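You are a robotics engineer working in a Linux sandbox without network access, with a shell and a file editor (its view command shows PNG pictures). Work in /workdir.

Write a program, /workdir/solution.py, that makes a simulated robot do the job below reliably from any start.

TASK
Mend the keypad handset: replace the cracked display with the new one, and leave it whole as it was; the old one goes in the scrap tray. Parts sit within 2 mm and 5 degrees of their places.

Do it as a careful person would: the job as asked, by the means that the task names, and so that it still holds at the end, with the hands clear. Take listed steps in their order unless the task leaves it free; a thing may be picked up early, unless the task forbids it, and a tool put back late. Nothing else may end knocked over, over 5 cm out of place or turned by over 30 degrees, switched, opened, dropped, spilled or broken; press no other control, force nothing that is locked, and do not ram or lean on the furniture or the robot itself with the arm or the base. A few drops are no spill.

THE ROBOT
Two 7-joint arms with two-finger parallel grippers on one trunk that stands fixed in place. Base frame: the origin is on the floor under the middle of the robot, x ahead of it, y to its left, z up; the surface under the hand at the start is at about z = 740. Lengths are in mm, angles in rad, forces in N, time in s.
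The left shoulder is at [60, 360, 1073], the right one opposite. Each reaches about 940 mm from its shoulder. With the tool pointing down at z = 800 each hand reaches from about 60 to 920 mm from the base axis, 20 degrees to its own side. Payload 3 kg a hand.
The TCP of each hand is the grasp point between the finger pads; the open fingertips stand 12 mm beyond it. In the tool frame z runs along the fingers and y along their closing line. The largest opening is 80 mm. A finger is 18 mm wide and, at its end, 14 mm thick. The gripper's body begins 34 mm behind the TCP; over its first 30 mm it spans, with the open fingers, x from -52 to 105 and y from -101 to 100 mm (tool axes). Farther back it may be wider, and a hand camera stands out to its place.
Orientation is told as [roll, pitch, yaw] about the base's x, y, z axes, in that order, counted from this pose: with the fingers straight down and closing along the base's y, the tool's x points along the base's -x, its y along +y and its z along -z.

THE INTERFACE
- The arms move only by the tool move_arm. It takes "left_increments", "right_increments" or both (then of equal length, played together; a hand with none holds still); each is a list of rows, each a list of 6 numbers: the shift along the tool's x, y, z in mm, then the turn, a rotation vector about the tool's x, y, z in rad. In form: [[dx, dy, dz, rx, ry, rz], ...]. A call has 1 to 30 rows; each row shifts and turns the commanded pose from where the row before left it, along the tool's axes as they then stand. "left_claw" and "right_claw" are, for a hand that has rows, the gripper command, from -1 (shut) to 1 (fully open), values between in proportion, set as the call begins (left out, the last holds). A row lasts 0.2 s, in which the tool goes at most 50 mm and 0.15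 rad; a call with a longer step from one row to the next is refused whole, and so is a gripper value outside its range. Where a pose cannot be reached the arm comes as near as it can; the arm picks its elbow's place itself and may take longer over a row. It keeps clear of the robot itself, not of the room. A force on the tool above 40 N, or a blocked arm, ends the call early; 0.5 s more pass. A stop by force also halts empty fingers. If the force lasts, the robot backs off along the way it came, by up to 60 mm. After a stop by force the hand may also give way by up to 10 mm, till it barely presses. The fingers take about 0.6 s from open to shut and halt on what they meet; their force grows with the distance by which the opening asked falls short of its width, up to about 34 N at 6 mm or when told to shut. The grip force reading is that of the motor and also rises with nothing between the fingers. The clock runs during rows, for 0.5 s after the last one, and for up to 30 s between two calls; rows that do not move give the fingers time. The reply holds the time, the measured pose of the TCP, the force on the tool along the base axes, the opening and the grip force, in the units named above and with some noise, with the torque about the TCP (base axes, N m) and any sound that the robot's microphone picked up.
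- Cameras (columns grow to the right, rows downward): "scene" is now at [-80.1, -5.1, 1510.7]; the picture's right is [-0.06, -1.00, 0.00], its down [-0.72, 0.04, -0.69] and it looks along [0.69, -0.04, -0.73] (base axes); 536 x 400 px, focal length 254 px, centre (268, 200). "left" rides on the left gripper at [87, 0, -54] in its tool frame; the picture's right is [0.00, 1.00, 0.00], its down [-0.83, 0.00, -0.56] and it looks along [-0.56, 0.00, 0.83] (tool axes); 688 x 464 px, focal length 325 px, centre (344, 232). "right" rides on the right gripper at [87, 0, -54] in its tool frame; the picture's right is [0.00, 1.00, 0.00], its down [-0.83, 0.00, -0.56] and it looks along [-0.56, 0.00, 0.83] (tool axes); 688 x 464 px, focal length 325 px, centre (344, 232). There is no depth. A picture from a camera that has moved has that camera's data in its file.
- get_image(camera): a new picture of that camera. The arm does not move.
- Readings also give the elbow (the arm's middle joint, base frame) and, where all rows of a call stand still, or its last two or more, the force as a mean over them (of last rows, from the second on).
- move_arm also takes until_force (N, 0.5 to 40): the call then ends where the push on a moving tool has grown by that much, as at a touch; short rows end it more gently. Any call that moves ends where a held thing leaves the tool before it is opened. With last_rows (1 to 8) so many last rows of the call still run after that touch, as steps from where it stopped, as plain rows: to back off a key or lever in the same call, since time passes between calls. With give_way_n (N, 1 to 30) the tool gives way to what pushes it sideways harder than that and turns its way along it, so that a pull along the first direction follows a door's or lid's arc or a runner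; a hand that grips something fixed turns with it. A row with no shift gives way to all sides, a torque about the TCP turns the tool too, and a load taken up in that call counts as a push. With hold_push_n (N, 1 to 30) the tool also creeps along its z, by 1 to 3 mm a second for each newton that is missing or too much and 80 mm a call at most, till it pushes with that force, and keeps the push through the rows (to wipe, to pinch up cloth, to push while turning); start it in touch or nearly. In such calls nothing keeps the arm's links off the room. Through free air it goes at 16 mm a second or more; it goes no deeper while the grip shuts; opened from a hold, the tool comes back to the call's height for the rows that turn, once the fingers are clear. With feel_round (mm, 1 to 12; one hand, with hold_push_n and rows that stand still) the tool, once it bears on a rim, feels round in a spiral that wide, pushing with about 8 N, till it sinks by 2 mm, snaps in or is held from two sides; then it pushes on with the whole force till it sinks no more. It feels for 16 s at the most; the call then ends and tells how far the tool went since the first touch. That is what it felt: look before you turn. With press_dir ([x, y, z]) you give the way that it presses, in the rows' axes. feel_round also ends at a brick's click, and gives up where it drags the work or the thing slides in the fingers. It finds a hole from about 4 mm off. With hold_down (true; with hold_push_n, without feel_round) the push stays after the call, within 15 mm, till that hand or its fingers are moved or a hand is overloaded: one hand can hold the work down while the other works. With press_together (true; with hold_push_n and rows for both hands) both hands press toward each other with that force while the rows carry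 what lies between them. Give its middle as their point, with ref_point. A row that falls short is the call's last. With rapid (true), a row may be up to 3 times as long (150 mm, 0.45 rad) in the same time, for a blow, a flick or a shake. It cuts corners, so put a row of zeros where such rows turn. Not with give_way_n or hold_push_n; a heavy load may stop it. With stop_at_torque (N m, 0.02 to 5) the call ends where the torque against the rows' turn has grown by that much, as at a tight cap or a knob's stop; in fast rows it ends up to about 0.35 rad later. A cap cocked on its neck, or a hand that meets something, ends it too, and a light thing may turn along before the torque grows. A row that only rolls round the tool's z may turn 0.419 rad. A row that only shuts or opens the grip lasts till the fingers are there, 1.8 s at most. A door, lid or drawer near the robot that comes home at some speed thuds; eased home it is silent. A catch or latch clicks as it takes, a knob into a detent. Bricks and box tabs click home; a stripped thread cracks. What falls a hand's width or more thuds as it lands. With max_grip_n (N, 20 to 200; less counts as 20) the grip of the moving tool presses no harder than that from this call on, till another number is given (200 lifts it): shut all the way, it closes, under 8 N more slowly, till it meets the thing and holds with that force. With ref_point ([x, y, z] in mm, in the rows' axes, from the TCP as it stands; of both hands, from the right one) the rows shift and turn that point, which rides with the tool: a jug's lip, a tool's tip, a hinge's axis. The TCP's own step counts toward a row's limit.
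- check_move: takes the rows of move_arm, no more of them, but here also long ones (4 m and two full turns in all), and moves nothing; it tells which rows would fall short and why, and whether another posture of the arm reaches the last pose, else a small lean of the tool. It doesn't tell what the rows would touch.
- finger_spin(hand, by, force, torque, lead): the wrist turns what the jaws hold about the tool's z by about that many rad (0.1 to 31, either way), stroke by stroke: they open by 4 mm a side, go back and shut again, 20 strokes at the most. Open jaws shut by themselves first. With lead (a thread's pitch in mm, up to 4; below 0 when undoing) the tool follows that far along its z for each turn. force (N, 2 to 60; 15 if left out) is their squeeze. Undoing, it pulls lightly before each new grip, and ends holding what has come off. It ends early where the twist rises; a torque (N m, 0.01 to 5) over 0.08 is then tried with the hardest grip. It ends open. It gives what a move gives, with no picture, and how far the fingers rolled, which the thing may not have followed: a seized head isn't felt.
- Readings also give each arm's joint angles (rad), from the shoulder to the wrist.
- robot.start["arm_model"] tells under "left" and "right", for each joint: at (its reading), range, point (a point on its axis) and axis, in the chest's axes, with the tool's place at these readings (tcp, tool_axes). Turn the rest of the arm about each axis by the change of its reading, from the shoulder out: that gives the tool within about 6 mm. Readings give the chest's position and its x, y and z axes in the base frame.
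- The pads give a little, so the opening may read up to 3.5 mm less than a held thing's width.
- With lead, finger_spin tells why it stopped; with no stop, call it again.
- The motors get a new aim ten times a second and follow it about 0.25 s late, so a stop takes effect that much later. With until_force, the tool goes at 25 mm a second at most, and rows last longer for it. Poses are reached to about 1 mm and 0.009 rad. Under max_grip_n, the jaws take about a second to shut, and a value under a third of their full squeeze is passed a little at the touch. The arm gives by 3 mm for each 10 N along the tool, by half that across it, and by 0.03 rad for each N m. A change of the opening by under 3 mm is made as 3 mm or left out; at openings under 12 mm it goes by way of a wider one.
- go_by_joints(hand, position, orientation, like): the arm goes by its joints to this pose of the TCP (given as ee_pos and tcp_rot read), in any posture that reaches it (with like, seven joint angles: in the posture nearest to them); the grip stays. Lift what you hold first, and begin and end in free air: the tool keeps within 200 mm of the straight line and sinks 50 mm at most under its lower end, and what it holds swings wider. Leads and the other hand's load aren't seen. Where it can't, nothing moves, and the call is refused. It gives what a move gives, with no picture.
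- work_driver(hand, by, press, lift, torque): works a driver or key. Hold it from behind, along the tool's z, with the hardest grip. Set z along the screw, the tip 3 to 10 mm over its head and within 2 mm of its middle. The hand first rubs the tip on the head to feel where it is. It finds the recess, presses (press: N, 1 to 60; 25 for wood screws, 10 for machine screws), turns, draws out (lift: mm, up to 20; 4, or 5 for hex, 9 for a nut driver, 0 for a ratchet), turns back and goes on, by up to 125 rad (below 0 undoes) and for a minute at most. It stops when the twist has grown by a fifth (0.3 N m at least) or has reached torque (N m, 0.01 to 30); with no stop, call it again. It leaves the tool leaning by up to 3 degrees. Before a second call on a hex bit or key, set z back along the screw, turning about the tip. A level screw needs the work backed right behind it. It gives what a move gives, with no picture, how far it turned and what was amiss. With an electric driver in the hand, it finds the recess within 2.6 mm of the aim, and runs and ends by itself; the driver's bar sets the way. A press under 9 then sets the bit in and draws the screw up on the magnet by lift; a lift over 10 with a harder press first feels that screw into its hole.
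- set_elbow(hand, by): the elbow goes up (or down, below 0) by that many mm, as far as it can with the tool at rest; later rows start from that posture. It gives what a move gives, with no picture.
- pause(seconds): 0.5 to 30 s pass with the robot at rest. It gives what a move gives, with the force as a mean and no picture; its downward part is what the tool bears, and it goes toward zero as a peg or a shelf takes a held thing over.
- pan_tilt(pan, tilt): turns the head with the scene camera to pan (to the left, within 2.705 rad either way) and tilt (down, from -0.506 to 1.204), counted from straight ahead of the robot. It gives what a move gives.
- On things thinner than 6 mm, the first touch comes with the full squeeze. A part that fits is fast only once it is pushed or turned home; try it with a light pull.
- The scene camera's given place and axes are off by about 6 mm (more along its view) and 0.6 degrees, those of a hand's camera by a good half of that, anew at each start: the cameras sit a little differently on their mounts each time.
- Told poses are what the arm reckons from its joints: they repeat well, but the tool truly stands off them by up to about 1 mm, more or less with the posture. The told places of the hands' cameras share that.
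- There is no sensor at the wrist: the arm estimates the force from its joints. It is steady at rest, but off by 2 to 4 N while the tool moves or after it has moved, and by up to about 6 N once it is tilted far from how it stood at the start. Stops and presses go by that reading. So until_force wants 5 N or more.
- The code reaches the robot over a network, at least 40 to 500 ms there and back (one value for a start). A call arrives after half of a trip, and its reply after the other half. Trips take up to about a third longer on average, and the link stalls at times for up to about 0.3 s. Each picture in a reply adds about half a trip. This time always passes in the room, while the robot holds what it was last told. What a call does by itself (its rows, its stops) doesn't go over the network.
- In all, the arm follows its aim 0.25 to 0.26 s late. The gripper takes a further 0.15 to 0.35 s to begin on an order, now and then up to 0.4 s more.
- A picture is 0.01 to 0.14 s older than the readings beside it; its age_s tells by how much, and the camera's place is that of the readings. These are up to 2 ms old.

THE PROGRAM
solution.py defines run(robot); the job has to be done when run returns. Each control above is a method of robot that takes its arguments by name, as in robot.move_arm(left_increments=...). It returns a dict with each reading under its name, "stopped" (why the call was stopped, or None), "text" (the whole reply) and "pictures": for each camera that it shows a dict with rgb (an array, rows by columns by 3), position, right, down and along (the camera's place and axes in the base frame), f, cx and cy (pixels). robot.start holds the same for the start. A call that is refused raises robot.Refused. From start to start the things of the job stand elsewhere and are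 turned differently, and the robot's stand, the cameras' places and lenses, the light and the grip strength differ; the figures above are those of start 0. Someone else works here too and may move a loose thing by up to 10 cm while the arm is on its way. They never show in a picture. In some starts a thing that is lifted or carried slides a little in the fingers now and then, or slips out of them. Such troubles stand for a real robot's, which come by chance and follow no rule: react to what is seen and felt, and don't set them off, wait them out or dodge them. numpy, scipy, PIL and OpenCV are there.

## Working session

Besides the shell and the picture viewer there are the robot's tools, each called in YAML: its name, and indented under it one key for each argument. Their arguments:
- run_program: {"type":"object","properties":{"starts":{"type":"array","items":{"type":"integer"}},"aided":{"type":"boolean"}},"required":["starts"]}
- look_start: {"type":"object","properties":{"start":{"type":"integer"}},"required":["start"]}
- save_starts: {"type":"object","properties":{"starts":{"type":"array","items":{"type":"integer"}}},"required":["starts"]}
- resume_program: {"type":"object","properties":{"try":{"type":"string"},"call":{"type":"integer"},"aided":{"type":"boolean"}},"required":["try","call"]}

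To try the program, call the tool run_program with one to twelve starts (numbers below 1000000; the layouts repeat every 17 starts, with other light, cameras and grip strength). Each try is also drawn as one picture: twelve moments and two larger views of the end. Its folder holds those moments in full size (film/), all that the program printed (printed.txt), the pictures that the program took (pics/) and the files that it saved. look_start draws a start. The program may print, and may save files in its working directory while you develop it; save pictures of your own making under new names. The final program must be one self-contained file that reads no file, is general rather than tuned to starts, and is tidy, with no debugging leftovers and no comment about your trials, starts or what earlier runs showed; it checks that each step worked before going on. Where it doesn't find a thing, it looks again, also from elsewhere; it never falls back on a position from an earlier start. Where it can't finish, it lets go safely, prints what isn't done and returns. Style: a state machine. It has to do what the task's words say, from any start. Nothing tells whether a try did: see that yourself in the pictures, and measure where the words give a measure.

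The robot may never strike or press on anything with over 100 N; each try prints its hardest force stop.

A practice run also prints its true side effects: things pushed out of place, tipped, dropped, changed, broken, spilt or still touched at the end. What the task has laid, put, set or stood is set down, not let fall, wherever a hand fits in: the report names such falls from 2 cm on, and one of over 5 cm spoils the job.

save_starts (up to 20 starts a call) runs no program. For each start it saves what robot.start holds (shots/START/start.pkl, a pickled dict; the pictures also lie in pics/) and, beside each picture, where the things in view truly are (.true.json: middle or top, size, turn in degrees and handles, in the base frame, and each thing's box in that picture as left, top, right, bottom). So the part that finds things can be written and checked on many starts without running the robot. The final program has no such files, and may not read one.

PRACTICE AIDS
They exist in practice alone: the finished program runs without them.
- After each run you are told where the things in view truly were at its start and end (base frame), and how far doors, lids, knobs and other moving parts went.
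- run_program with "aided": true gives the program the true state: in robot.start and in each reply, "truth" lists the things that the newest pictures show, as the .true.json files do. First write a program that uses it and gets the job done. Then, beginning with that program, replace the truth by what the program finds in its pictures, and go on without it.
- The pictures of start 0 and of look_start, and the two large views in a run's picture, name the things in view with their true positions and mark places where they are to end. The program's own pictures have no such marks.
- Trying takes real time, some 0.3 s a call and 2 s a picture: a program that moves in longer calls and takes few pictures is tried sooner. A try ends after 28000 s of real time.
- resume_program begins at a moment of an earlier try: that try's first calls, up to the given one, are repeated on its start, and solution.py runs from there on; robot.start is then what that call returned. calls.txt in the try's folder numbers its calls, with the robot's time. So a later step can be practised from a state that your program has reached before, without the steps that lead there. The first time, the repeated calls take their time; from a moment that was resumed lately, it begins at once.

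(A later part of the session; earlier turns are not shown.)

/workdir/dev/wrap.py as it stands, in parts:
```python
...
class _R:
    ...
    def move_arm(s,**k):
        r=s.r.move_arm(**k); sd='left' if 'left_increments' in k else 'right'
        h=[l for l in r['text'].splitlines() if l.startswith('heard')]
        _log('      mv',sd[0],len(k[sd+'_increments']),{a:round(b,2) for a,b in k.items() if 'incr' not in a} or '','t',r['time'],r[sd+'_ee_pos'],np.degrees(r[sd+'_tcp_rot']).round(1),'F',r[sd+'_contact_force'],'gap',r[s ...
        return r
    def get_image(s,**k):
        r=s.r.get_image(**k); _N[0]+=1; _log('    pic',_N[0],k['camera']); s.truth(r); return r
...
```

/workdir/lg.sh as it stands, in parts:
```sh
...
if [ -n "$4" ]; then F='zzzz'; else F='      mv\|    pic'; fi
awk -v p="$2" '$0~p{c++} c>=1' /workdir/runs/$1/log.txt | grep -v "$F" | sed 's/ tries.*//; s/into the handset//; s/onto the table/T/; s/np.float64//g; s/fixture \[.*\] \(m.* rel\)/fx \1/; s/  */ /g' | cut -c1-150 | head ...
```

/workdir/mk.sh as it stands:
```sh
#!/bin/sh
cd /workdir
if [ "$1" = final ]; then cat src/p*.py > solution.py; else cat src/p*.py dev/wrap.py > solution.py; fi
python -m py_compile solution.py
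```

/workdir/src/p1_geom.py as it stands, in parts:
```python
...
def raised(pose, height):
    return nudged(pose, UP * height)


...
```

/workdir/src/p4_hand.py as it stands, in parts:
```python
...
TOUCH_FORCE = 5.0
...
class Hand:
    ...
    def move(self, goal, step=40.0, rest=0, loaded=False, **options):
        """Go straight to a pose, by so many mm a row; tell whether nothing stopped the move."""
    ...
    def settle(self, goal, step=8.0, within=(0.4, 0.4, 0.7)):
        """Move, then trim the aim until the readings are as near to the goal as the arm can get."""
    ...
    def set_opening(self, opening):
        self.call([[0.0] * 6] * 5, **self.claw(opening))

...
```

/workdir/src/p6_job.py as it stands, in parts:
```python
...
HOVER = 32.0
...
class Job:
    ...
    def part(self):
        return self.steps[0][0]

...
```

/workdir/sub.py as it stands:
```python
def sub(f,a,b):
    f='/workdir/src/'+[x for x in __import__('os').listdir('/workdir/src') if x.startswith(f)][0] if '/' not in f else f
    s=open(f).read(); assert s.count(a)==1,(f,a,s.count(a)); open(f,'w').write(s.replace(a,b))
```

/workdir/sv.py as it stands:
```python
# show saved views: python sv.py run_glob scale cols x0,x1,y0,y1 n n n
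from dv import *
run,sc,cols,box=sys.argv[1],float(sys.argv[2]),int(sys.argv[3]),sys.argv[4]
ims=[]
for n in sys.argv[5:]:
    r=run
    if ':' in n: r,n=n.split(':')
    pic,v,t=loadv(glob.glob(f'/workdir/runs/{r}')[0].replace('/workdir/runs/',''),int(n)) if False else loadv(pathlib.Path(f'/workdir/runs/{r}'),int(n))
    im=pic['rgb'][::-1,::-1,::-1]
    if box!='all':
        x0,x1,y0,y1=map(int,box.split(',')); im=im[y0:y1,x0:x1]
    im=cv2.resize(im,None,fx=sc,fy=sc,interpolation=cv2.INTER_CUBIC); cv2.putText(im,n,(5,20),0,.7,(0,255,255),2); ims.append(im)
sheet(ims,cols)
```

```bash
cd /workdir; python - <<'E'
from sub import sub
sub('p6',"""        if not (hand.move(raised(grip.pose, 2), 4, until_force=2 * TOUCH_FORCE)
                and hand.settle(grip.pose, 2, (1.0, 0.6, 0.5))):
            hand.move(raised(hand.aim, HOVER), 10)
            return self.find
        for opening in (grip.width + 1, grip.width - 3, 0):
            hand.set_opening(opening)
        self.held = np.linalg.inv(hand.pose) @ part.pose
        if not grip.width - 3.5 < hand.gap < grip.width + 2:
""","""        if not (hand.move(raised(grip.pose, 2), 4, until_force=2 * TOUCH_FORCE) and self.close_in()):
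            hand.move(raised(hand.aim, HOVER), 10)
            return self.find
        hand.set_opening(grip.width - 3)
        hand.set_opening(0)
        self.held = np.linalg.inv(hand.pose) @ part.pose
        if not grip.width - 3.5 < hand.gap < grip.width + 2:
""")
sub('p6','''    def let_go(self):
''','''    def close_in(self):
        """Bring the pads up to the part's sides, a little higher each time that they meet something wider."""
        hand, grip = self.hand, self.grip
        for higher in (0.0, 0.8, 1.6):
            if not hand.settle(raised(grip.pose, higher), 2, (1.0, 0.6, 0.5)):
                break
            hand.set_opening(grip.width + 1)
            if hand.gap < grip.width + 2:
                return True
            hand.set_opening(grip.opening)
        return False

    def let_go(self):
''')
E
./mk.sh; cat runs/019_start*/log.txt | awk '/STATE/{s=$2; p=$3} s=="grasp"&&/mv . 5 \{.*claw/{n++; if(n==2){match($0,/gap [0-9.]+/); print p, substr($0,RSTART+4,RLENGTH-4)}} /STATE/{n=0}' | sort | uniq -c | awk '{printf "%s %s x%s; ",$2,$3,$1}'
```

```text
cracked 38.4 x1; cracked 38.5 x1; cracked 38.9 x3; cracked 39.0 x7; cracked 39.1 x4; cracked 47.0 x6; display 43.7 x1; display 44.6 x2; display 44.7 x3; display 44.8 x11; display 44.9 x2; display 45.0 x5; display 47.0 x2; front 48.6 x3; front 48.7 x1; front 48.8 x2; front 48.9 x1; front 49.0 x16; front 49.6 x1; keypad 37.1 x1; keypad 38.5 x8; keypad 38.6 x2; keypad 38.7 x1; keypad 38.9 x3; keypad 39.0 x2; keypad 39.1 x2; keypad 39.2 x2; keypad 39.4 x3; keypad 40.7 x1; keypad 40.9 x2; new 38.5 x1; new 38.6 x2; new 38.7 x1; new 38.8 x1; new 38.9 x2; new 39.0 x3; new 39.1 x3; 
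```

run_program:
  starts: [114,130,131,132,133,134,135,136,137,138,139,140]

```text
start 114: the program ran to its end; ended at 463 s after 308 calls; force stops 0; side effects: none; picture: runs/020_start114/film.png
truly, at the start (base frame, mm): new display middle [792.0, -151.0, 756.0], turned -99.0 degrees; keypad middle [738.0, 15.0, 776.0], turned -90.0 degrees; phone body middle [764.0, 15.0, 767.0], turned -90.0 degrees; display frame middle [764.0, 15.0, 772.0], turned -90.0 degrees; front cover middle [764.0, 15.0, 773.0], turned -90.0 degrees; cracked display middle [788.0, 15.0, 771.0], turned -90.0 degrees; scrap tray top [749.0, 285.0, 744.0], turned -90.0 degrees; scrap tray middle [749.0, 285.0, 753.0], turned -90.0 degrees; red parts board middle [792.0, -151.0, 747.0], turned -99.0 degrees
truly, at the end (base frame, mm): new display middle [788.0, 15.0, 771.0], turned -90.0 degrees; keypad middle [738.0, 15.0, 776.0], turned -90.0 degrees; phone body middle [764.0, 15.0, 767.0], turned -90.0 degrees; display frame middle [764.0, 15.0, 772.0], turned -90.0 degrees; front cover middle [764.0, 15.0, 773.0], turned -90.0 degrees; cracked display middle [752.0, 287.0, 746.0], turned -90.0 degrees; scrap tray top [749.0, 285.0, 744.0], turned -90.0 degrees
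The display frame slipped out of the fingers.
The new display is in, the handset is shut, and the cracked display lies in the scrap tray.

start 130: the program ran to its end; ended at 394 s after 271 calls; force stops 0; side effects: none; picture: runs/020_start130/film.png
truly, at the start (base frame, mm): new display middle [681.0, -314.0, 756.0], turned -107.0 degrees; keypad middle [738.0, -85.0, 776.0], turned -90.0 degrees; phone body middle [764.0, -85.0, 767.0], turned -90.0 degrees; display frame middle [764.0, -85.0, 772.0], turned -90.0 degrees; front cover middle [764.0, -85.0, 773.0], turned -90.0 degrees; cracked display middle [788.0, -85.0, 771.0], turned -90.0 degrees; scrap tray top [749.0, 185.0, 744.0], turned -90.0 degrees; red parts board middle [681.0, -314.0, 747.0], turned -107.0 degrees; scrap tray middle [749.0, 185.0, 753.0], turned -90.0 degrees
truly, at the end (base frame, mm): new display middle [788.0, -85.0, 771.0], turned -90.0 degrees; keypad middle [738.0, -85.0, 776.0], turned -90.0 degrees; phone body middle [764.0, -85.0, 767.0], turned -90.0 degrees; front cover middle [764.0, -85.0, 773.0], turned -90.0 degrees; cracked display middle [751.0, 185.0, 746.0], turned -90.0 degrees; scrap tray top [749.0, 185.0, 744.0], turned -90.0 degrees
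The new display is in, the handset is shut, and the cracked display lies in the scrap tray.

start 131: the program ran to its end; ended at 419 s after 277 calls; force stops 0; side effects: none; picture: runs/020_start131/film.png
truly, at the start (base frame, mm): new display middle [792.0, -151.0, 756.0], turned -99.0 degrees; keypad middle [738.0, 15.0, 776.0], turned -90.0 degrees; phone body middle [764.0, 15.0, 767.0], turned -90.0 degrees; display frame middle [764.0, 15.0, 772.0], turned -90.0 degrees; front cover middle [764.0, 15.0, 773.0], turned -90.0 degrees; cracked display middle [788.0, 15.0, 771.0], turned -90.0 degrees; scrap tray top [749.0, 285.0, 744.0], turned -90.0 degrees; scrap tray middle [749.0, 285.0, 753.0], turned -90.0 degrees; red parts board middle [792.0, -151.0, 747.0], turned -99.0 degrees
truly, at the end (base frame, mm): new display middle [788.0, 15.0, 771.0], turned -90.0 degrees; keypad middle [738.0, 15.0, 776.0], turned -90.0 degrees; phone body middle [764.0, 15.0, 767.0], turned -90.0 degrees; display frame middle [764.0, 15.0, 772.0], turned -90.0 degrees; front cover middle [764.0, 15.0, 773.0], turned -90.0 degrees; cracked display middle [753.0, 285.0, 746.0], turned -90.0 degrees; scrap tray top [750.0, 283.0, 744.0], turned -90.0 degrees
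The new display is in, the handset is shut, and the cracked display lies in the scrap tray.

start 132: the program ran to its end; ended at 427 s after 293 calls; force stops 0; side effects: none; picture: runs/020_start132/film.png
truly, at the start (base frame, mm): new display middle [613.0, -128.0, 756.0], turned -68.0 degrees; keypad middle [688.0, 15.0, 776.0], turned -90.0 degrees; phone body middle [714.0, 15.0, 767.0], turned -90.0 degrees; display frame middle [714.0, 15.0, 772.0], turned -90.0 degrees; front cover middle [714.0, 15.0, 773.0], turned -90.0 degrees; cracked display middle [738.0, 15.0, 771.0], turned -90.0 degrees; scrap tray top [699.0, 285.0, 744.0], turned -90.0 degrees; red parts board middle [613.0, -128.0, 747.0], turned -68.0 degrees; scrap tray middle [699.0, 285.0, 753.0], turned -90.0 degrees
truly, at the end (base frame, mm): new display middle [738.0, 15.0, 771.0], turned -90.0 degrees; keypad middle [688.0, 15.0, 776.0], turned -89.0 degrees; phone body middle [714.0, 15.0, 767.0], turned -90.0 degrees; display frame middle [714.0, 15.0, 772.0], turned -90.0 degrees; front cover middle [714.0, 15.0, 773.0], turned -89.0 degrees; cracked display middle [701.0, 285.0, 746.0], turned -90.0 degrees; scrap tray top [699.0, 285.0, 744.0], turned -90.0 degrees
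The keypad slipped out of the fingers.
The display frame slipped out of the fingers.
The display frame slipped out of the fingers.
The new display is in, the handset is shut, and the cracked display lies in the scrap tray.

start 133: the program ran to its end; ended at 413 s after 277 calls; force stops 0; side effects: none; picture: runs/020_start133/film.png
truly, at the start (base frame, mm): new display middle [813.0, -255.0, 756.0], turned -112.0 degrees; keypad middle [738.0, -85.0, 776.0], turned -90.0 degrees; phone body middle [764.0, -85.0, 767.0], turned -90.0 degrees; display frame middle [764.0, -85.0, 772.0], turned -90.0 degrees; front cover middle [764.0, -85.0, 773.0], turned -90.0 degrees; cracked display middle [788.0, -85.0, 771.0], turned -90.0 degrees; scrap tray top [749.0, 185.0, 744.0], turned -90.0 degrees; scrap tray middle [749.0, 185.0, 753.0], turned -90.0 degrees; red parts board middle [813.0, -255.0, 747.0], turned -112.0 degrees
truly, at the end (base frame, mm): new display middle [788.0, -85.0, 771.0], turned -90.0 degrees; keypad middle [738.0, -84.0, 776.0], turned -92.0 degrees; phone body middle [764.0, -85.0, 767.0], turned -90.0 degrees; front cover middle [764.0, -85.0, 773.0], turned -91.0 degrees; cracked display middle [752.0, 185.0, 746.0], turned -90.0 degrees; scrap tray top [749.0, 185.0, 744.0], turned -90.0 degrees
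The new display is in, the handset is shut, and the cracked display lies in the scrap tray.

start 134: the program ran to its end; ended at 489 s after 292 calls; force stops 0; side effects: none; picture: runs/020_start134/film.png
truly, at the start (base frame, mm): new display middle [627.0, -232.0, 756.0], turned -59.0 degrees; keypad middle [738.0, -85.0, 776.0], turned -90.0 degrees; phone body middle [764.0, -85.0, 767.0], turned -90.0 degrees; display frame middle [764.0, -85.0, 772.0], turned -90.0 degrees; front cover middle [764.0, -85.0, 773.0], turned -90.0 degrees; cracked display middle [788.0, -85.0, 771.0], turned -90.0 degrees; scrap tray top [749.0, 185.0, 744.0], turned -90.0 degrees; red parts board middle [627.0, -232.0, 747.0], turned -59.0 degrees; scrap tray middle [749.0, 185.0, 753.0], turned -90.0 degrees
truly, at the end (base frame, mm): new display middle [788.0, -85.0, 771.0], turned -90.0 degrees; keypad middle [738.0, -85.0, 776.0], turned -90.0 degrees; phone body middle [764.0, -85.0, 767.0], turned -90.0 degrees; front cover middle [764.0, -85.0, 773.0], turned -90.0 degrees; cracked display middle [752.0, 185.0, 746.0], turned -90.0 degrees; scrap tray top [749.0, 185.0, 744.0], turned -90.0 degrees
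The cracked display slipped out of the fingers.
The new display slipped out of the fingers.
The new display is in, the handset is shut, and the cracked display lies in the scrap tray.

start 135: the program ran to its end; ended at 523 s after 295 calls; force stops 0; side effects: none; picture: runs/020_start135/film.png
truly, at the start (base frame, mm): new display middle [802.0, -144.0, 756.0], turned -72.0 degrees; keypad middle [738.0, 65.0, 776.0], turned -90.0 degrees; phone body middle [764.0, 65.0, 767.0], turned -90.0 degrees; display frame middle [764.0, 65.0, 772.0], turned -90.0 degrees; front cover middle [764.0, 65.0, 773.0], turned -90.0 degrees; cracked display middle [788.0, 65.0, 771.0], turned -90.0 degrees; scrap tray top [749.0, 335.0, 744.0], turned -90.0 degrees; red parts board middle [802.0, -144.0, 747.0], turned -72.0 degrees; scrap tray middle [749.0, 335.0, 753.0], turned -90.0 degrees
truly, at the end (base frame, mm): new display middle [788.0, 65.0, 771.0], turned -90.0 degrees; keypad middle [738.0, 65.0, 776.0], turned -90.0 degrees; phone body middle [764.0, 65.0, 767.0], turned -90.0 degrees; display frame middle [764.0, 65.0, 772.0], turned -90.0 degrees; front cover middle [764.0, 65.0, 773.0], turned -90.0 degrees; cracked display middle [749.0, 335.0, 746.0], turned -90.0 degrees; scrap tray top [749.0, 335.0, 744.0], turned -90.0 degrees
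The new display is in, the handset is shut, and the cracked display lies in the scrap tray.

start 136: the program ran to its end; ended at 427 s after 276 calls; force stops 0; side effects: none; picture: runs/020_start136/film.png
truly, at the start (base frame, mm): new display middle [522.0, -187.0, 756.0], turned -56.0 degrees; keypad middle [638.0, -85.0, 776.0], turned -90.0 degrees; phone body middle [664.0, -85.0, 767.0], turned -90.0 degrees; display frame middle [664.0, -85.0, 772.0], turned -90.0 degrees; front cover middle [664.0, -85.0, 773.0], turned -90.0 degrees; cracked display middle [688.0, -85.0, 771.0], turned -90.0 degrees; scrap tray top [649.0, 185.0, 744.0], turned -90.0 degrees; red parts board middle [522.0, -187.0, 747.0], turned -56.0 degrees; scrap tray middle [649.0, 185.0, 753.0], turned -90.0 degrees; leaflet middle [912.0, -117.0, 873.0], turned -86.0 degrees
truly, at the end (base frame, mm): new display middle [688.0, -85.0, 771.0], turned -90.0 degrees; keypad middle [638.0, -85.0, 776.0], turned -90.0 degrees; phone body middle [664.0, -85.0, 767.0], turned -90.0 degrees; display frame middle [664.0, -85.0, 772.0], turned -90.0 degrees; front cover middle [664.0, -85.0, 773.0], turned -90.0 degrees; cracked display middle [652.0, 184.0, 746.0], turned -90.0 degrees; scrap tray top [649.0, 185.0, 744.0], turned -90.0 degrees; red parts board middle [522.0, -187.0, 747.0], turned -56.0 degrees
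The display frame slipped out of the fingers.
The new display is in, the handset is shut, and the cracked display lies in the scrap tray.

start 137: the program ran to its end; ended at 396 s after 246 calls; force stops 0; side effects: none; picture: runs/020_start137/film.png
truly, at the start (base frame, mm): new display middle [583.0, -180.0, 756.0], turned -105.0 degrees; keypad middle [588.0, -35.0, 776.0], turned -90.0 degrees; phone body middle [614.0, -35.0, 767.0], turned -90.0 degrees; display frame middle [614.0, -35.0, 772.0], turned -90.0 degrees; front cover middle [614.0, -35.0, 773.0], turned -90.0 degrees; cracked display middle [638.0, -35.0, 771.0], turned -90.0 degrees; scrap tray top [599.0, 235.0, 744.0], turned -90.0 degrees; scrap tray middle [599.0, 235.0, 753.0], turned -90.0 degrees; red parts board middle [583.0, -180.0, 747.0], turned -105.0 degrees; leaflet middle [855.0, -120.0, 873.0], turned -106.0 degrees
truly, at the end (base frame, mm): new display middle [638.0, -35.0, 771.0], turned -90.0 degrees; keypad middle [588.0, -35.0, 776.0], turned -91.0 degrees; phone body middle [614.0, -35.0, 767.0], turned -90.0 degrees; display frame middle [614.0, -35.0, 772.0], turned -90.0 degrees; front cover middle [614.0, -35.0, 773.0], turned -91.0 degrees; cracked display middle [603.0, 235.0, 746.0], turned -90.0 degrees; scrap tray top [599.0, 235.0, 744.0], turned -90.0 degrees; scrap tray middle [599.0, 235.0, 753.0], turned -90.0 degrees; red parts board middle [583.0, -180.0, 747.0], turned -105.0 degrees
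The new display is in, the handset is shut, and the cracked display lies in the scrap tray.

start 138: the program ran to its end; ended at 1329 s after 864 calls; force stops 0; side effects: none; picture: runs/020_start138/film.png
truly, at the start (base frame, mm): new display middle [728.0, -208.0, 756.0], turned -110.0 degrees; keypad middle [688.0, -35.0, 776.0], turned -90.0 degrees; phone body middle [714.0, -35.0, 767.0], turned -90.0 degrees; display frame middle [714.0, -35.0, 772.0], turned -90.0 degrees; front cover middle [714.0, -35.0, 773.0], turned -90.0 degrees; cracked display middle [738.0, -35.0, 771.0], turned -90.0 degrees; scrap tray top [699.0, 235.0, 744.0], turned -90.0 degrees; scrap tray middle [699.0, 235.0, 753.0], turned -90.0 degrees; red parts board middle [728.0, -208.0, 747.0], turned -110.0 degrees
truly, at the end (base frame, mm): new display middle [738.0, -35.0, 771.0], turned -90.0 degrees; keypad middle [695.0, -35.0, 776.0], turned -90.0 degrees; phone body middle [714.0, -35.0, 767.0], turned -90.0 degrees; display frame middle [714.0, -35.0, 772.0], turned -90.0 degrees; front cover middle [519.0, -19.0, 744.0], turned -90.0 degrees; cracked display middle [701.0, 235.0, 746.0], turned -90.0 degrees; scrap tray top [699.0, 235.0, 744.0], turned -90.0 degrees
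The cracked display slipped out of the fingers.
The front cover slipped out of the fingers.
Stopped because the display frame would not go into the handset. Not done: display frame into the handset; keypad into the handset; front cover into the handset.

start 139: the program ran to its end; ended at 349 s after 244 calls; force stops 0; side effects: none; picture: runs/020_start139/film.png
truly, at the start (base frame, mm): new display middle [534.0, -171.0, 756.0], turned -72.0 degrees; keypad middle [638.0, 15.0, 776.0], turned -90.0 degrees; phone body middle [664.0, 15.0, 767.0], turned -90.0 degrees; display frame middle [664.0, 15.0, 772.0], turned -90.0 degrees; front cover middle [664.0, 15.0, 773.0], turned -90.0 degrees; cracked display middle [688.0, 15.0, 771.0], turned -90.0 degrees; scrap tray top [649.0, 285.0, 744.0], turned -90.0 degrees; scrap tray middle [649.0, 285.0, 753.0], turned -90.0 degrees; red parts board middle [534.0, -171.0, 747.0], turned -72.0 degrees; leaflet middle [883.0, 33.0, 873.0], turned -86.0 degrees
truly, at the end (base frame, mm): new display middle [688.0, 15.0, 771.0], turned -90.0 degrees; keypad middle [638.0, 15.0, 776.0], turned -90.0 degrees; phone body middle [664.0, 15.0, 767.0], turned -90.0 degrees; display frame middle [664.0, 15.0, 772.0], turned -90.0 degrees; front cover middle [664.0, 15.0, 773.0], turned -90.0 degrees; cracked display middle [652.0, 286.0, 746.0], turned -90.0 degrees; scrap tray top [649.0, 285.0, 744.0], turned -90.0 degrees; red parts board middle [534.0, -171.0, 747.0], turned -72.0 degrees
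The new display is in, the handset is shut, and the cracked display lies in the scrap tray.

start 140: the program ran to its end; ended at 469 s after 253 calls; force stops 0; side effects: none; picture: runs/020_start140/film.png
truly, at the start (base frame, mm): new display middle [617.0, -211.0, 756.0], turned -61.0 degrees; keypad middle [638.0, -85.0, 776.0], turned -90.0 degrees; phone body middle [664.0, -85.0, 767.0], turned -90.0 degrees; display frame middle [664.0, -85.0, 772.0], turned -90.0 degrees; front cover middle [664.0, -85.0, 773.0], turned -90.0 degrees; cracked display middle [688.0, -85.0, 771.0], turned -90.0 degrees; scrap tray top [649.0, 185.0, 744.0], turned -90.0 degrees; scrap tray middle [649.0, 185.0, 753.0], turned -90.0 degrees; red parts board middle [617.0, -211.0, 747.0], turned -61.0 degrees
truly, at the end (base frame, mm): new display middle [688.0, -85.0, 771.0], turned -90.0 degrees; keypad middle [638.0, -85.0, 776.0], turned -91.0 degrees; phone body middle [664.0, -85.0, 767.0], turned -90.0 degrees; display frame middle [664.0, -85.0, 772.0], turned -90.0 degrees; front cover middle [664.0, -85.0, 773.0], turned -91.0 degrees; cracked display middle [650.0, 184.0, 746.0], turned -91.0 degrees; scrap tray top [649.0, 185.0, 744.0], turned -90.0 degrees
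The new display is in, the handset is shut, and the cracked display lies in the scrap tray.
```

```bash
cd /workdir; python st.py 020
```

```text
020_start114 t 462.5  | cov:cGT | key:fcGT | frm:fcGT!LOSTfcGT | old:fcGS | new:fcGTcGlvr | frm:fcGlvP | key:fcGlv | cov:fcGlvP DONE
020_start130 t 394.0  | cov:cGT | key:fcGT | frm:fcGT | old:fcGTcGS | new:fcGlv | frm:fcGlvP | key:fcGlv | cov:fcGlvP DONE
020_start131 t 419.3  | cov:cGT | key:fcGT | frm:fcGT | old:fcGS | new:fcGTcGlvr | frm:fcGlvP | key:fcGlv | cov:fcGlvP DONE
020_start132 t 426.5  | cov:cGT | key:fcGT!LOSTf | frm:fcGT!LOSTfc<drag>fcGT!LOSTfcGT | old:fcGS | new:fcGlv | frm:fcGlvP | key:fcGlv | cov:fcGlvP DONE
020_start133 t 413.1  | cov:cGT | key:fcGT | frm:fcGT | old:fcGTcGS | new:fcGlv | frm:fcGlvP | key:fcGlv | cov:fcGlvrP DONE
020_start134 t 489.2  | cov:cGT | key:fcGT | frm:fcGT | old:fcGT!LOSTfcGS | new:fcG!LOSTfcGlvr | frm:fcGlvP | key:fcGlv | cov:fcGlvP DONE
020_start135 t 523.0  | cov:cGT | key:fcGT | frm:fcGT | old:fcGS | new:fcGTcGlvr | frm:fcGlvP | key:fcGlv | cov:fcGlvP DONE
020_start136 t 427.1  | cov:cGT | key:fcGT | frm:fcGT | old:fcGS | new:fcGlvr | frm:fcG!LOSTfcGlvP | key:fcGlv | cov:fcGlvP DONE
020_start137 t 395.5  | cov:cGT | key:fcGT | frm:fcGT | old:fcGS | new:fcGlv | frm:fcGlvP | key:fcGlv | cov:fcGlvP DONE
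020_start138 t 1328.9  | cov:cGT | key:fcGT | frm:fcGT | old:fcGS!LOSTfc<drag>fcGS | new:fcGlv | frm:fcGlvP | key:fcGlv | cov:fcG!LOSTfc<drag>fc<drag>fc<drag>fcGT<inspect> | key:fcGlvrlvrcGlvrlvrlvrcGT<inspect>? | frm:fc?f???cGlvPcGlvrlvrlvrPcGT<inspect>cGlvPcGlvPcGT<inspect>cGlvPcGlvPcGT<inspect>cGlvPcGlvrPcGT<inspect>cGlvPc GIVEUP
020_start139 t 348.9  | cov:cGT | key:fcGT | frm:fcGT | old:fcGS | new:fcGlv | frm:fcGlvP | key:fcGlv | cov:fcGlvP DONE
020_start140 t 469.1  | cov:cGT | key:fcGT | frm:fcGT | old:fcGS | new:fcGlvr | frm:fcGlvP | key:fcGlv | cov:fcGlvP DONE
```

```bash
cd /workdir; awk '/STATE lost front/{c++} c>=1' runs/020_start138/log.txt | grep -v "      mv" | sed 's/ tries.*//; s/into the handset//; s/np.float64//g; s/fixture \[.*\] \(m.* rel\)/fx \1/; s/  */ /g' | tr '\n' '~' | sed 's/~ pic \([0-9]*\) [a-z]*/ #\1/g' | tr '~' '\n' | cut -c1-150 | grep -v "STATE judge\|^ fixture\|^ held" | head -120; grep -B8 "STATE lost front" runs/020_start138/log.txt | cut -c1-200
```

```text
STATE lost front cover 
STATE find front cover  #48
 spot front cover True [607.49 -23.08 753.89 | -3.2 -15.5 1.4] m1.00 s0.67 n14 
STATE choose_grip front cover 
 grip ('right', '[603.84 -22.42 766.98 | -3.2 -15.5 1.4]', 48, 60, (0.2), 528)
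STATE drag front cover 
STATE find front cover  #49
 spot front cover True [605.85 -21.44 753.12 | -0.7 -15.7 1.3] m0.99 s1.00 n1 
STATE choose_grip front cover 
 grip ('left', '[602.15 -21.36 766.21 | -0.7 -15.7 1.3]', 48, 60, (0.2), 546)
STATE drag front cover 
STATE find front cover  #50
 spot front cover True [600.25 -20.62 751.91 | -1.1 -14.8 0.7] m0.96 s1.00 n1 
STATE choose_grip front cover 
 grip ('left', '[596.77 -20.40 765.05 | -1.1 -14.8 0.7]', 48, 60, (0.1), 542)
STATE drag front cover 
STATE find front cover  #51
 spot front cover True [595.75 -21.47 749.13 | 0.2 -11.2 0.8] m1.00 s1.00 n1 
STATE choose_grip front cover 
 grip ('left', '[593.11 -21.54 762.47 | 0.2 -11.2 0.8]', 48, 60, (0.0), 550) #52
 spot front cover True [595.29 -21.71 749.48 | -0.4 -10.9 0.7] m0.89 s1.00 n1 
 grip ('left', '[592.71 -21.65 762.83 | -0.4 -10.9 0.7]', 48, 60, (0.0), 550)
STATE grasp front cover 
STATE route front cover  #53
STATE lay_down front cover  #54
STATE check front cover  #55
 spot front cover True [518.89 -19.09 738.90 | 0.2 0.1 0.2] m0.94 s1.00 n1 
STATE inspect front cover  #56
 spot keypad True [694.89 -35.44 773.58 | -0.0 1.1 -0.1] m0.92 s1.00 n1 rel [6.88 -0.91 0.05 | -0.2 1.0 -0.1] err 6.91 0.05 0.51
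STATE find keypad  #57
 spot keypad True [694.88 -35.02 773.67 | 0.2 0.4 0.1] m0.98 s1.00 n1 rel [6.87 -0.49 0.15 | 0.0 0.3 0.2] err 6.94 0.15 0.27
STATE choose_grip keypad 
 grip ('left', '[694.97 -35.06 787.37 | 0.2 0.4 0.1]', 38, 50, (0.0), 666) #58
 spot keypad True [694.86 -35.41 773.72 | -0.1 0.5 0.0] m0.92 s1.00 n1 rel [6.95 -0.88 -0.04 | -0.2 0.4 0.1] err 6.98 -0.04 0.21
 grip ('left', '[694.98 -35.39 787.42 | -0.1 0.5 0.0]', 38, 50, (0.0), 666)
STATE grasp keypad 
STATE route keypad  #59
STATE carry_in keypad 
STATE line_up keypad  #60
 fx m0.73 s0.62 n1 rel [0.32 0.10 6.08 | 0.0 0.2 0.0] err 0.34 6.08 6.16 #61
 fx m0.73 s0.61 n1 rel [-0.47 0.04 2.94 | -0.1 -0.5 0.1] err 0.50 2.94 3.15
STATE lower_in keypad  #62
 fx m0.72 s0.62 n1 rel [-0.44 -0.14 0.81 | -0.0 -1.5 0.1] err 0.49 0.81 1.43 #63
 fx m0.73 s0.64 n1 rel [-1.15 -0.62 0.84 | 0.0 -1.6 -0.3] err 1.28 0.84 1.49
STATE line_up keypad  #64
 fx m0.73 s0.62 n1 rel [-0.98 0.20 2.69 | -0.1 -1.7 -0.3] err 1.12 2.69 3.40 #65
 fx m0.75 s0.67 n1 rel [-0.20 0.01 2.80 | 0.2 -0.3 0.1] err 0.25 2.80 2.96
STATE lower_in keypad  #66
 fx m0.76 s0.69 n1 rel [0.59 -0.22 0.92 | -0.1 -1.6 0.2] err 0.68 0.92 1.59 #67
 fx m0.77 s0.72 n1 rel [-0.02 -0.27 1.09 | 0.1 -1.7 0.2] err 0.33 1.09 1.82
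STATE check keypad  #68
 spot keypad True [687.81 -34.15 774.83 | 0.2 -0.9 -0.2] m0.92 s1.00 n1 rel [-0.34 0.16 1.34 | 0.0 -1.0 -0.2] err 0.41 1.34 1.75
 frame None m0.47 s0.41 n1 rel [-0.28 -0.96 -0.28 | -0.3 -0.2 -0.4] err 1.32 -0.28 0.04
STATE choose_grip keypad 
 grip ('left', '[687.61 -34.20 788.53 | 0.2 -0.9 -0.2]', 38, 50, (0.0), 656) #69
 spot keypad True [687.76 -34.39 774.56 | 0.0 -1.5 -0.2] m0.96 s1.00 n1 rel [-0.35 0.18 1.29 | -0.2 -1.6 -0.2] err 0.45 1.29 2.01
 grip ('left', '[687.40 -34.39 788.25 | 0.0 -1.5 -0.2]', 38, 50, (0.0), 653)
STATE grasp keypad 
STATE route keypad  #70
STATE carry_in keypad 
STATE line_up keypad  #71
 fx m0.74 s0.63 n1 rel [-0.34 -0.00 6.04 | -0.5 0.2 -0.1] err 0.39 6.04 6.32 #72
 fx m0.72 s0.61 n1 rel [0.04 0.06 2.94 | -0.1 -0.4 0.0] err 0.07 2.94 3.11
STATE lower_in keypad  #73
 fx m0.72 s0.62 n1 rel [-0.03 -0.14 1.11 | 0.0 -1.8 -0.1] err 0.18 1.11 1.87 #74
 fx m0.74 s0.63 n1 rel [-0.60 -1.05 1.00 | 0.0 -1.7 -0.1] err 1.10 1.00 1.71
STATE line_up keypad  #75
 fx m0.75 s0.62 n1 rel [-0.65 0.15 3.11 | 0.1 -1.8 0.0] err 0.67 3.11 3.83 #76
 fx m0.75 s0.66 n1 rel [-0.14 -0.20 2.77 | 0.1 -0.5 -0.0] err 0.21 2.77 3.02
STATE lower_in keypad  #77
 fx m0.76 s0.73 n1 rel [-0.29 -0.38 1.20 | 0.1 -1.7 -0.0] err 0.38 1.20 1.92 #78
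 fx m0.78 s0.73 n1 rel [-1.00 -0.73 1.20 | 0.1 -1.9 0.0] err 1.02 1.20 2.00
STATE line_up keypad  #79
 fx m0.75 s0.67 n1 rel [-0.10 0.29 3.45 | 0.1 -1.9 0.0] err 0.30 3.45 4.23
STATE lower_in keypad  #80
 fx m0.76 s0.73 n1 rel [-0.47 0.20 1.22 | -0.1 -1.9 -0.0] err 0.49 1.22 2.01 #81
 fx m0.77 s0.72 n1 rel [-1.48 -0.47 1.07 | -0.3 -1.8 0.0] err 1.49 1.07 1.88
STATE check keypad  #82
 spot keypad True [686.89 -33.65 774.80 | -0.0 -1.2 -0.1] m0.92 s1.00 n1 rel [-1.00 0.87 1.20 | -0.2 -1.2 -0.1] err 1.04 1.20 1.75
 frame None m0.61 s0.41 n1 rel [-0.03 -0.75 -0.42 | -0.3 -0.2 -0.4] err 1.11 -0.42 -0.15
STATE choose_grip keypad 
 grip ('left', '[686.61 -33.65 788.49 | -0.0 -1.2 -0.1]', 38, 50, (0.0), 653) #83
 spot keypad True [687.04 -33.72 774.85 | -0.0 -1.4 -0.1] m0.91 s1.00 n1 rel [-1.07 -0.94 1.25 | -0.2 -1.5 -0.2] err 1.14 1.25 1.90
 grip ('left', '[686.71 -33.71 788.55 | -0.0 -1.4 -0.1]', 38, 50, (0.0), 653)
STATE grasp keypad 
STATE route keypad  #84
STATE lay_down keypad  #85
STATE check keypad  #86
 spot keypad True [548.81 -124.67 744.38 | -0.0 0.8 0.4] m0.92 s1.00 n1 
STATE inspect keypad  #87
 spot display frame False [713.86 -35.39 768.15 | -0.1 -0.1 -0.2] m0.38 s1.00 n14 rel [-0.14 -0.61 -0.48 | -0.3 -0.2 -0.4] err 0.97 -0.48 -0.21
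STATE find display frame 
STATE choose_grip display frame 
 grip ('left', '[713.83 -35.36 781.45 | -0.1 -0.1 -0.2]', 44, 56, (0.0), 681) #88
 spot display frame False [713.86 -35.39 768.15 | -0.1 -0.1 -0.2] m0.31 s1.00 n14 rel [-0.13 -0.75 -0.14 | -0.2 -0.2 -0.4] err 1.10 -0.14 0.12
STATE find display frame  #89
 spot display frame False [713.86 -35.39 768.15 | -0.1 -0.1 -0.2] m0.47 s1.00 n14 rel [-0.13 -0.75 -0.14 | -0.2 -0.2 -0.4] err 1.10 -0.14 0.12 #90
 spot display frame False [713.86 -35.39 768.15 | -0.1 -0.1 -0.2] m0.44 s1.00 n14 rel [-0.13 -0.75 -0.14 | -0.2 -0.2 -0.4] err 1.10 -0.14 0.12 #91
 spot display frame False [713.86 -35.39 768.15 | -0.1 -0.1 -0.2] m0.41 s1.00 n14 rel [-0.13 -0.75 -0.14 | -0.2 -0.2 -0.4] err 1.10 -0.14 0.12 #92
 spot display frame True [568.14 -124.24 740.87 | 1.7 1.9 1.3] m0.60 s1.00 n14 
STATE choose_grip display frame 
 grip ('left', '[568.59 -124.63 754.16 | 1.7 1.9 1.3]', 44, 56, (0.0), 633) #93
 spot display frame True [568.32 -124.30 739.60 | -0.0 0.3 0.6] m0.58 s1.00 n14 
 spot keypad True [549.02 -124.78 744.47 | -0.2 1.1 0.4] m0.91 s1.00 n1 
 grip ('left', '[568.38 -124.29 752.90 | -0.0 0.3 0.6]', 44, 56, (0.0), 625)
STATE grasp display frame 
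STATE route display frame  #94
STATE carry_in display frame 
STATE line_up display frame  #95
 fx m0.89 s0.48 n1 rel [0.70 0.17 9.77 | 0.2 0.3 0.1] err 0.74 9.77 10.16 #96
 fx m0.82 s0.66 n1 rel [0.30 0.17 5.43 | 0.2 -0.5 0.1] err 0.35 5.43 5.90
STATE lower_in display frame  #97
 fx m0.79 s0.64 n1 rel [0.38 0.06 1.27 | 0.2 -0.4 0.1] err 0.43 1.27 1.70
STATE check display frame  #98
 spot display frame True [714.01 -34.67 770.95 | 0.2 -1.6 0.3] m0.60 s1.00 n14 rel [-0.01 0.12 2.40 | 0.1 -1.6 0.2] err 0.29 2.40 3.90
STATE press display frame 
STATE check display frame  #99
 spot display frame True [713.45 -34.82 769.42 | 0.2 0.7 0.6] m0.65 s1.00 n14 rel [-0.58 -0.02 1.03 | 0.0 0.7 0.5] err 0.78 1.03 1.65
STATE choose_grip display frame 
 grip ('left', '[713.61 -34.86 782.72 | 0.2 0.7 0.6]', 44, 56, (0.0), 683) #100
      mv r 5 {'right_claw': -1.0} t 347.5 [520.2, -35.8, 752.9] [-0.2 -0.3 -0.3] F [-0.5, -0.6, 1.6] gap 47.6 el -214 
      mv r 6  t 349.3 [519.9, -36.0, 761.6] [-0.2 -0.3 -0.3] F [0.3, -1.2, -0.9] gap 47.6 el -218 
STATE route front cover into the handset tries 1 mis 0 cpu 20
    pic 47 right
    held True [-0.62 0.07 -13.65 | -0.0 0.1 0.1] m0.86 s0.91 n1
STATE carry_in front cover into the handset tries 1 mis 0 cpu 20
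      mv r 6  t 351.4 [519.6, -35.6, 797.4] [-0.2 -0.3 -0.3] F [2.5, -0.8, 0.1] gap 47.6 el -229 
      mv r 16  t 355.1 [716.0, -36.7, 803.2] [ 0.4  0.4 -0.3] F [0.8, -1.2, 3.7] gap 0.0 el -226 stopped in row 15 (right hand): the held thing left the tool; the commanded
STATE lost front cover into the handset tries 1 mis 0 cpu 20
```

```bash
cd /workdir; python sv.py 020_start138 1.3 4 170,520,60,400 46 48 49 51 56 58 68 82 84 86 87 99
```

```text
(no output)
```

View /workdir/pics/m.png

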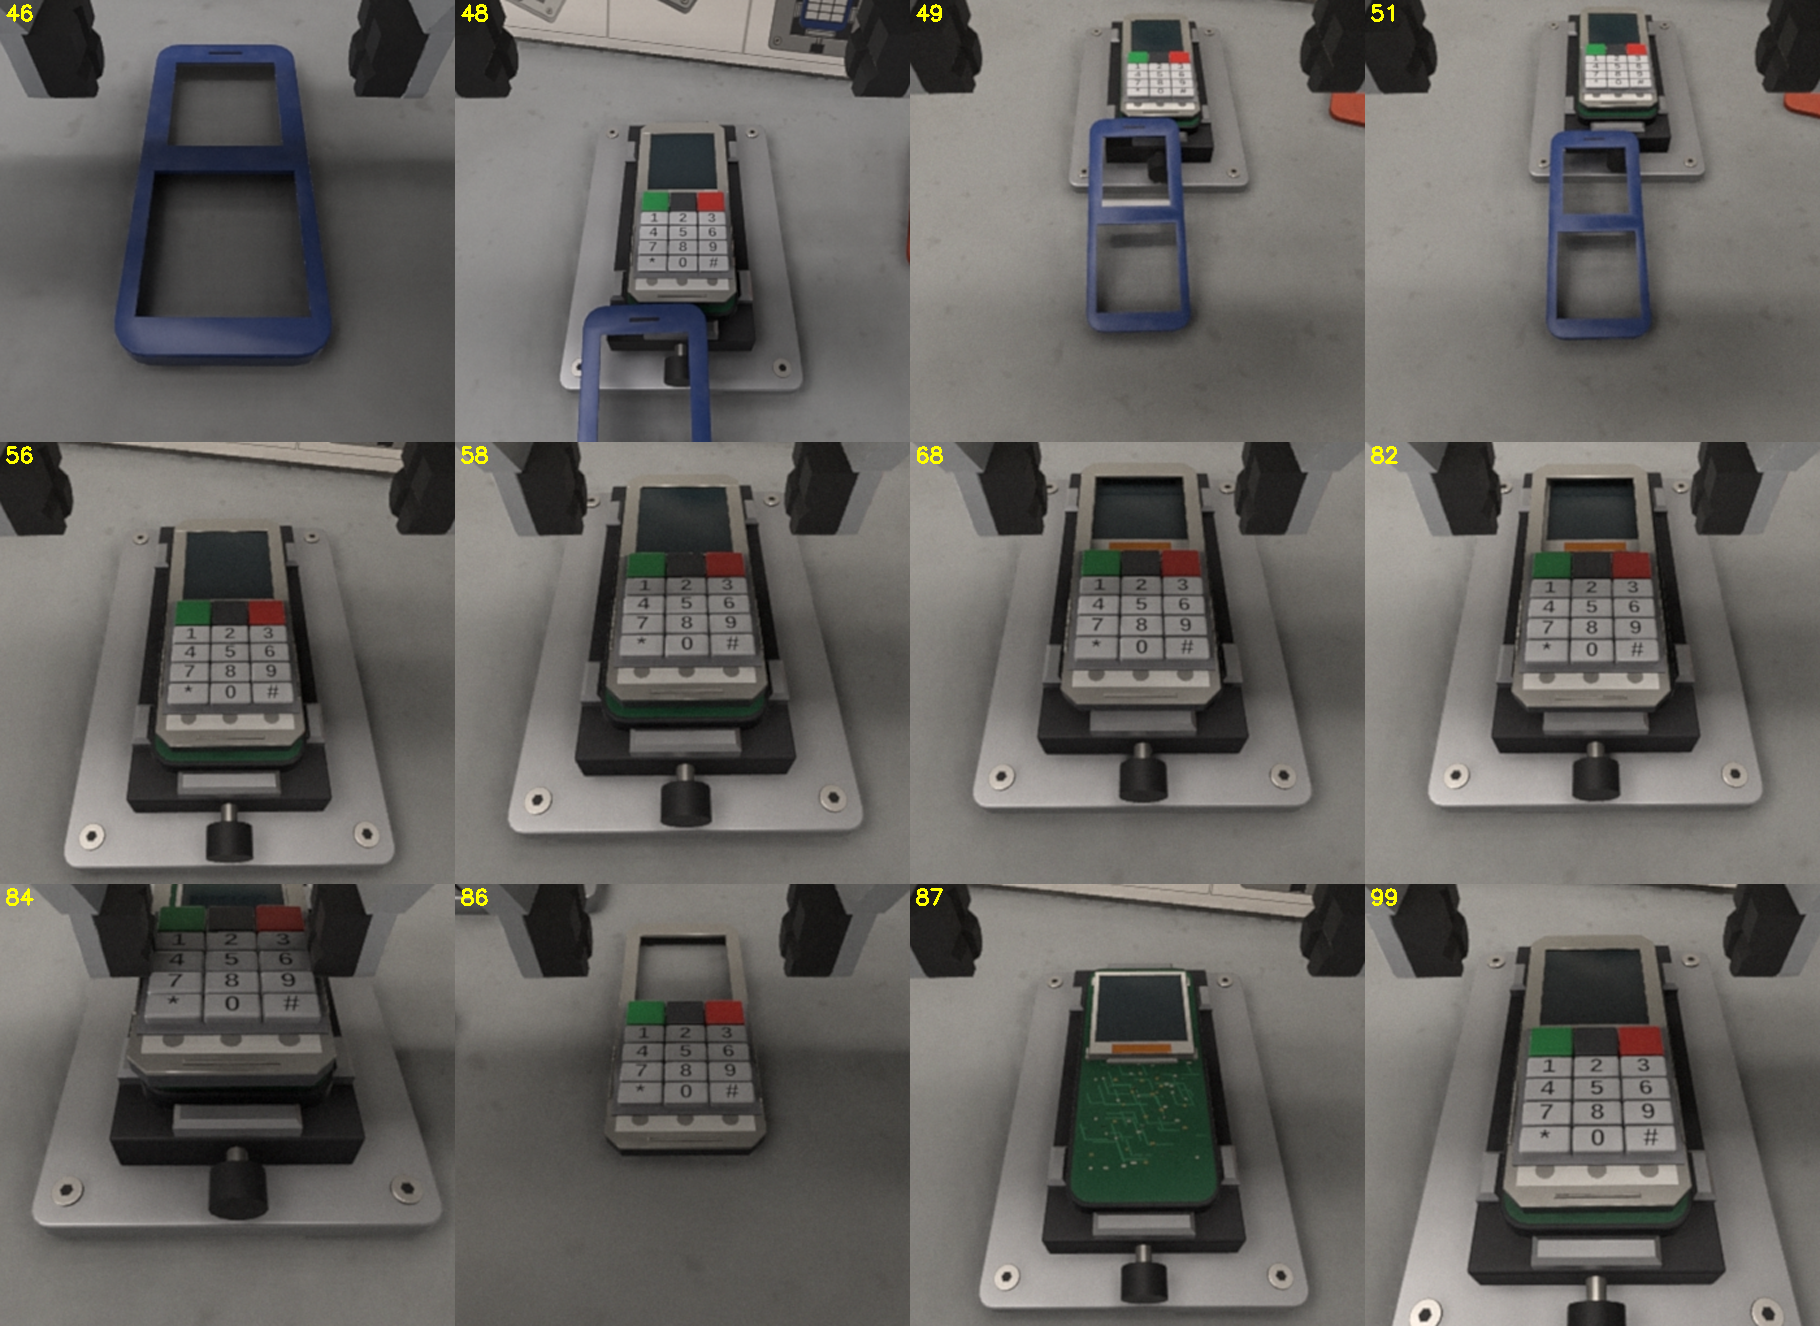

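```bash
cd /workdir; grep -n "      mv\|    pic" runs/020_start138/log.txt | awk '{print NR": "$0}' | sed 's/: [0-9]*: */ /' | awk '/pic 58/{c=1} c' | head -14 | cut -c1-220; grep -n "      mv\|    pic" runs/020_start138/log.txt | awk '{print NR": "$0}' | sed 's/: [0-9]*: */ /' | awk '/pic 47/{c=1} c' | head -4 | cut -c1-260;  sed -n '/^28[0-9] /p' runs/020_start138/calls.txt | head -3
```

```text
302 pic 58 left
303 mv l 5 {'left_claw': 0.25} t 457.8 [694.1, -35.3, 818.9] [ 0.2  0.5 -0.2] F [-0.9, 0.5, 1.0] gap 49.6 el 216 
304 mv l 2  t 458.8 [694.4, -36.1, 806.4] [-0.2  0.7 -0.2] F [0.6, 0.5, 1.0] gap 49.6 el 215 
305 mv l 5 {'until_force': 10.0} t 460.4 [694.9, -35.0, 789.4] [-0.2  0.7 -0.2] F [-0.1, -0.4, 0.5] gap 49.6 el 213 
306 mv l 2  t 461.4 [695.0, -35.1, 787.1] [-0.2  0.7 -0.2] F [0.0, -0.4, 0.3] gap 49.6 el 212 
307 mv l 5 {'left_claw': -0.03} t 463.2 [695.0, -35.2, 787.4] [-0.2  0.7 -0.2] F [-0.3, -0.8, -0.2] gap 38.4 el 212 
308 mv l 5 {'left_claw': -0.12} t 464.8 [694.9, -35.4, 787.4] [-0.2  0.6 -0.1] F [0.0, -0.5, -0.2] gap 37.2 el 212 
309 mv l 5 {'left_claw': -1.0} t 466.4 [694.9, -35.4, 787.4] [-0.2  0.6 -0.1] F [0.1, -0.4, -0.2] gap 36.8 el 212 
310 mv l 6  t 468.1 [695.1, -35.2, 796.8] [-0.2  0.6 -0.1] F [1.5, -0.1, 0.6] gap 36.8 el 213  heard: pop
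311 pic 59 left
312 mv l 3  t 469.6 [688.2, -34.4, 793.8] [-0.2  0.6 -0.1] F [0.3, -0.3, 1.0] gap 36.8 el 214 
313 pic 60 left
314 mv l 2  t 471.1 [688.4, -34.6, 790.8] [-0.2  0.4 -0.1] F [0.2, -0.3, 2.2] gap 36.8 el 213 
315 mv l 2  t 472.1 [687.4, -34.6, 790.4] [-0.2  0.3 -0.1] F [1.1, 0.0, 2.5] gap 36.8 el 213 
240 pic 47 right
241 mv r 6  t 351.4 [519.6, -35.6, 797.4] [-0.2 -0.3 -0.3] F [2.5, -0.8, 0.1] gap 47.6 el -229 
242 mv r 16  t 355.1 [716.0, -36.7, 803.2] [ 0.4  0.4 -0.3] F [0.8, -1.2, 3.7] gap 0.0 el -226 stopped in row 15 (right hand): the held thing left the tool; the commanded
243 mv r 3  t 356.3 [715.7, -36.0, 826.8] [ 0.3  0.1 -0.2] F [0.4, 0.1, 0.9] gap 0.0 el -229 
280 425.8 s move_arm
281 427.8 s move_arm
282 429.8 s move_arm
```

```bash
cd /workdir; cat runs/019_start*/log.txt | awk '/STATE/{s=$2" "$3" "$4} /heard/{sub(/.*heard/,""); print s,$0}' | sort | uniq -c; cat > solution.py <<'E'
import numpy as np
def run(robot):
    def mv(rows,**k):
        r=robot.move_arm(left_increments=rows,**k)
        print(r['left_ee_pos'],r['left_contact_force'],r['left_finger_gap'],r['stopped'],[l for l in r['text'].splitlines() if 'heard' in l])
    for i in range(7): mv([[1,0,0,0,0,0],[0]*6,[0]*6])
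    robot.get_image(camera='left')
    mv([[0]*6]*5,left_claw=0.0); mv([[0]*6]*5,left_claw=0.3); mv([[0,0,-10,0,0,0]]*3)
    robot.get_image(camera='left')
E
```

```text
     12 grasp display frame : pop
     12 grasp front cover : pop
     12 press display frame : snap
     12 press front cover : snap
```

resume_program:
  try: "020_start138"
  call: 309
  aided: true

```text
start 138: the program ran to its end; ended at 480 s after 12 calls; force stops 0; side effects: none; picture: runs/021_start138/film.png
truly, at the start (base frame, mm): new display middle [728.0, -208.0, 756.0], turned -110.0 degrees; keypad middle [688.0, -35.0, 776.0], turned -90.0 degrees; phone body middle [714.0, -35.0, 767.0], turned -90.0 degrees; display frame middle [714.0, -35.0, 772.0], turned -90.0 degrees; front cover middle [714.0, -35.0, 773.0], turned -90.0 degrees; cracked display middle [738.0, -35.0, 771.0], turned -90.0 degrees; scrap tray top [699.0, 235.0, 744.0], turned -90.0 degrees; scrap tray middle [699.0, 235.0, 753.0], turned -90.0 degrees; red parts board middle [728.0, -208.0, 747.0], turned -110.0 degrees
truly, at the end (base frame, mm): new display middle [738.0, -35.0, 771.0], turned -90.0 degrees; keypad middle [695.0, -35.0, 776.0], turned -90.0 degrees; phone body middle [714.0, -35.0, 767.0], turned -90.0 degrees; display frame middle [714.0, -35.0, 772.0], turned -90.0 degrees; front cover middle [519.0, -19.0, 744.0], turned -90.0 degrees; cracked display middle [701.0, 235.0, 746.0], turned -90.0 degrees; scrap tray top [699.0, 235.0, 744.0], turned -90.0 degrees; red parts board middle [728.0, -208.0, 747.0], turned -110.0 degrees; scrap tray middle [699.0, 235.0, 753.0], turned -90.0 degrees; leaflet middle [974.0, 2.0, 873.0], turned -102.0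 degrees
[695.0, -35.5, 787.4] [3.4, -1.6, -0.2] 36.8 None []
[695.0, -35.5, 787.4] [6.9, -3.0, -0.2] 36.8 None []
[694.5, -35.0, 787.5] [6.4, -1.8, 0.1] 36.8 None []
[694.2, -34.9, 787.7] [8.4, -2.6, -0.1] 36.8 None []
[693.8, -34.6, 788.3] [9.6, -3.2, 0.1] 36.8 None ['heard: pop']
[693.4, -34.7, 788.2] [3.2, -1.2, 5.2] 36.8 None []
[692.2, -34.8, 788.9] [10.1, -1.9, 0.3] 36.8 None []
[691.2, -34.8, 788.6] [-0.2, 0.1, 1.0] 40.0 None []
[691.2, -34.8, 788.6] [-0.2, 0.1, 1.0] 52.0 None []
[688.1, -35.3, 817.4] [-0.8, -1.0, 0.1] 52.0 None []
```

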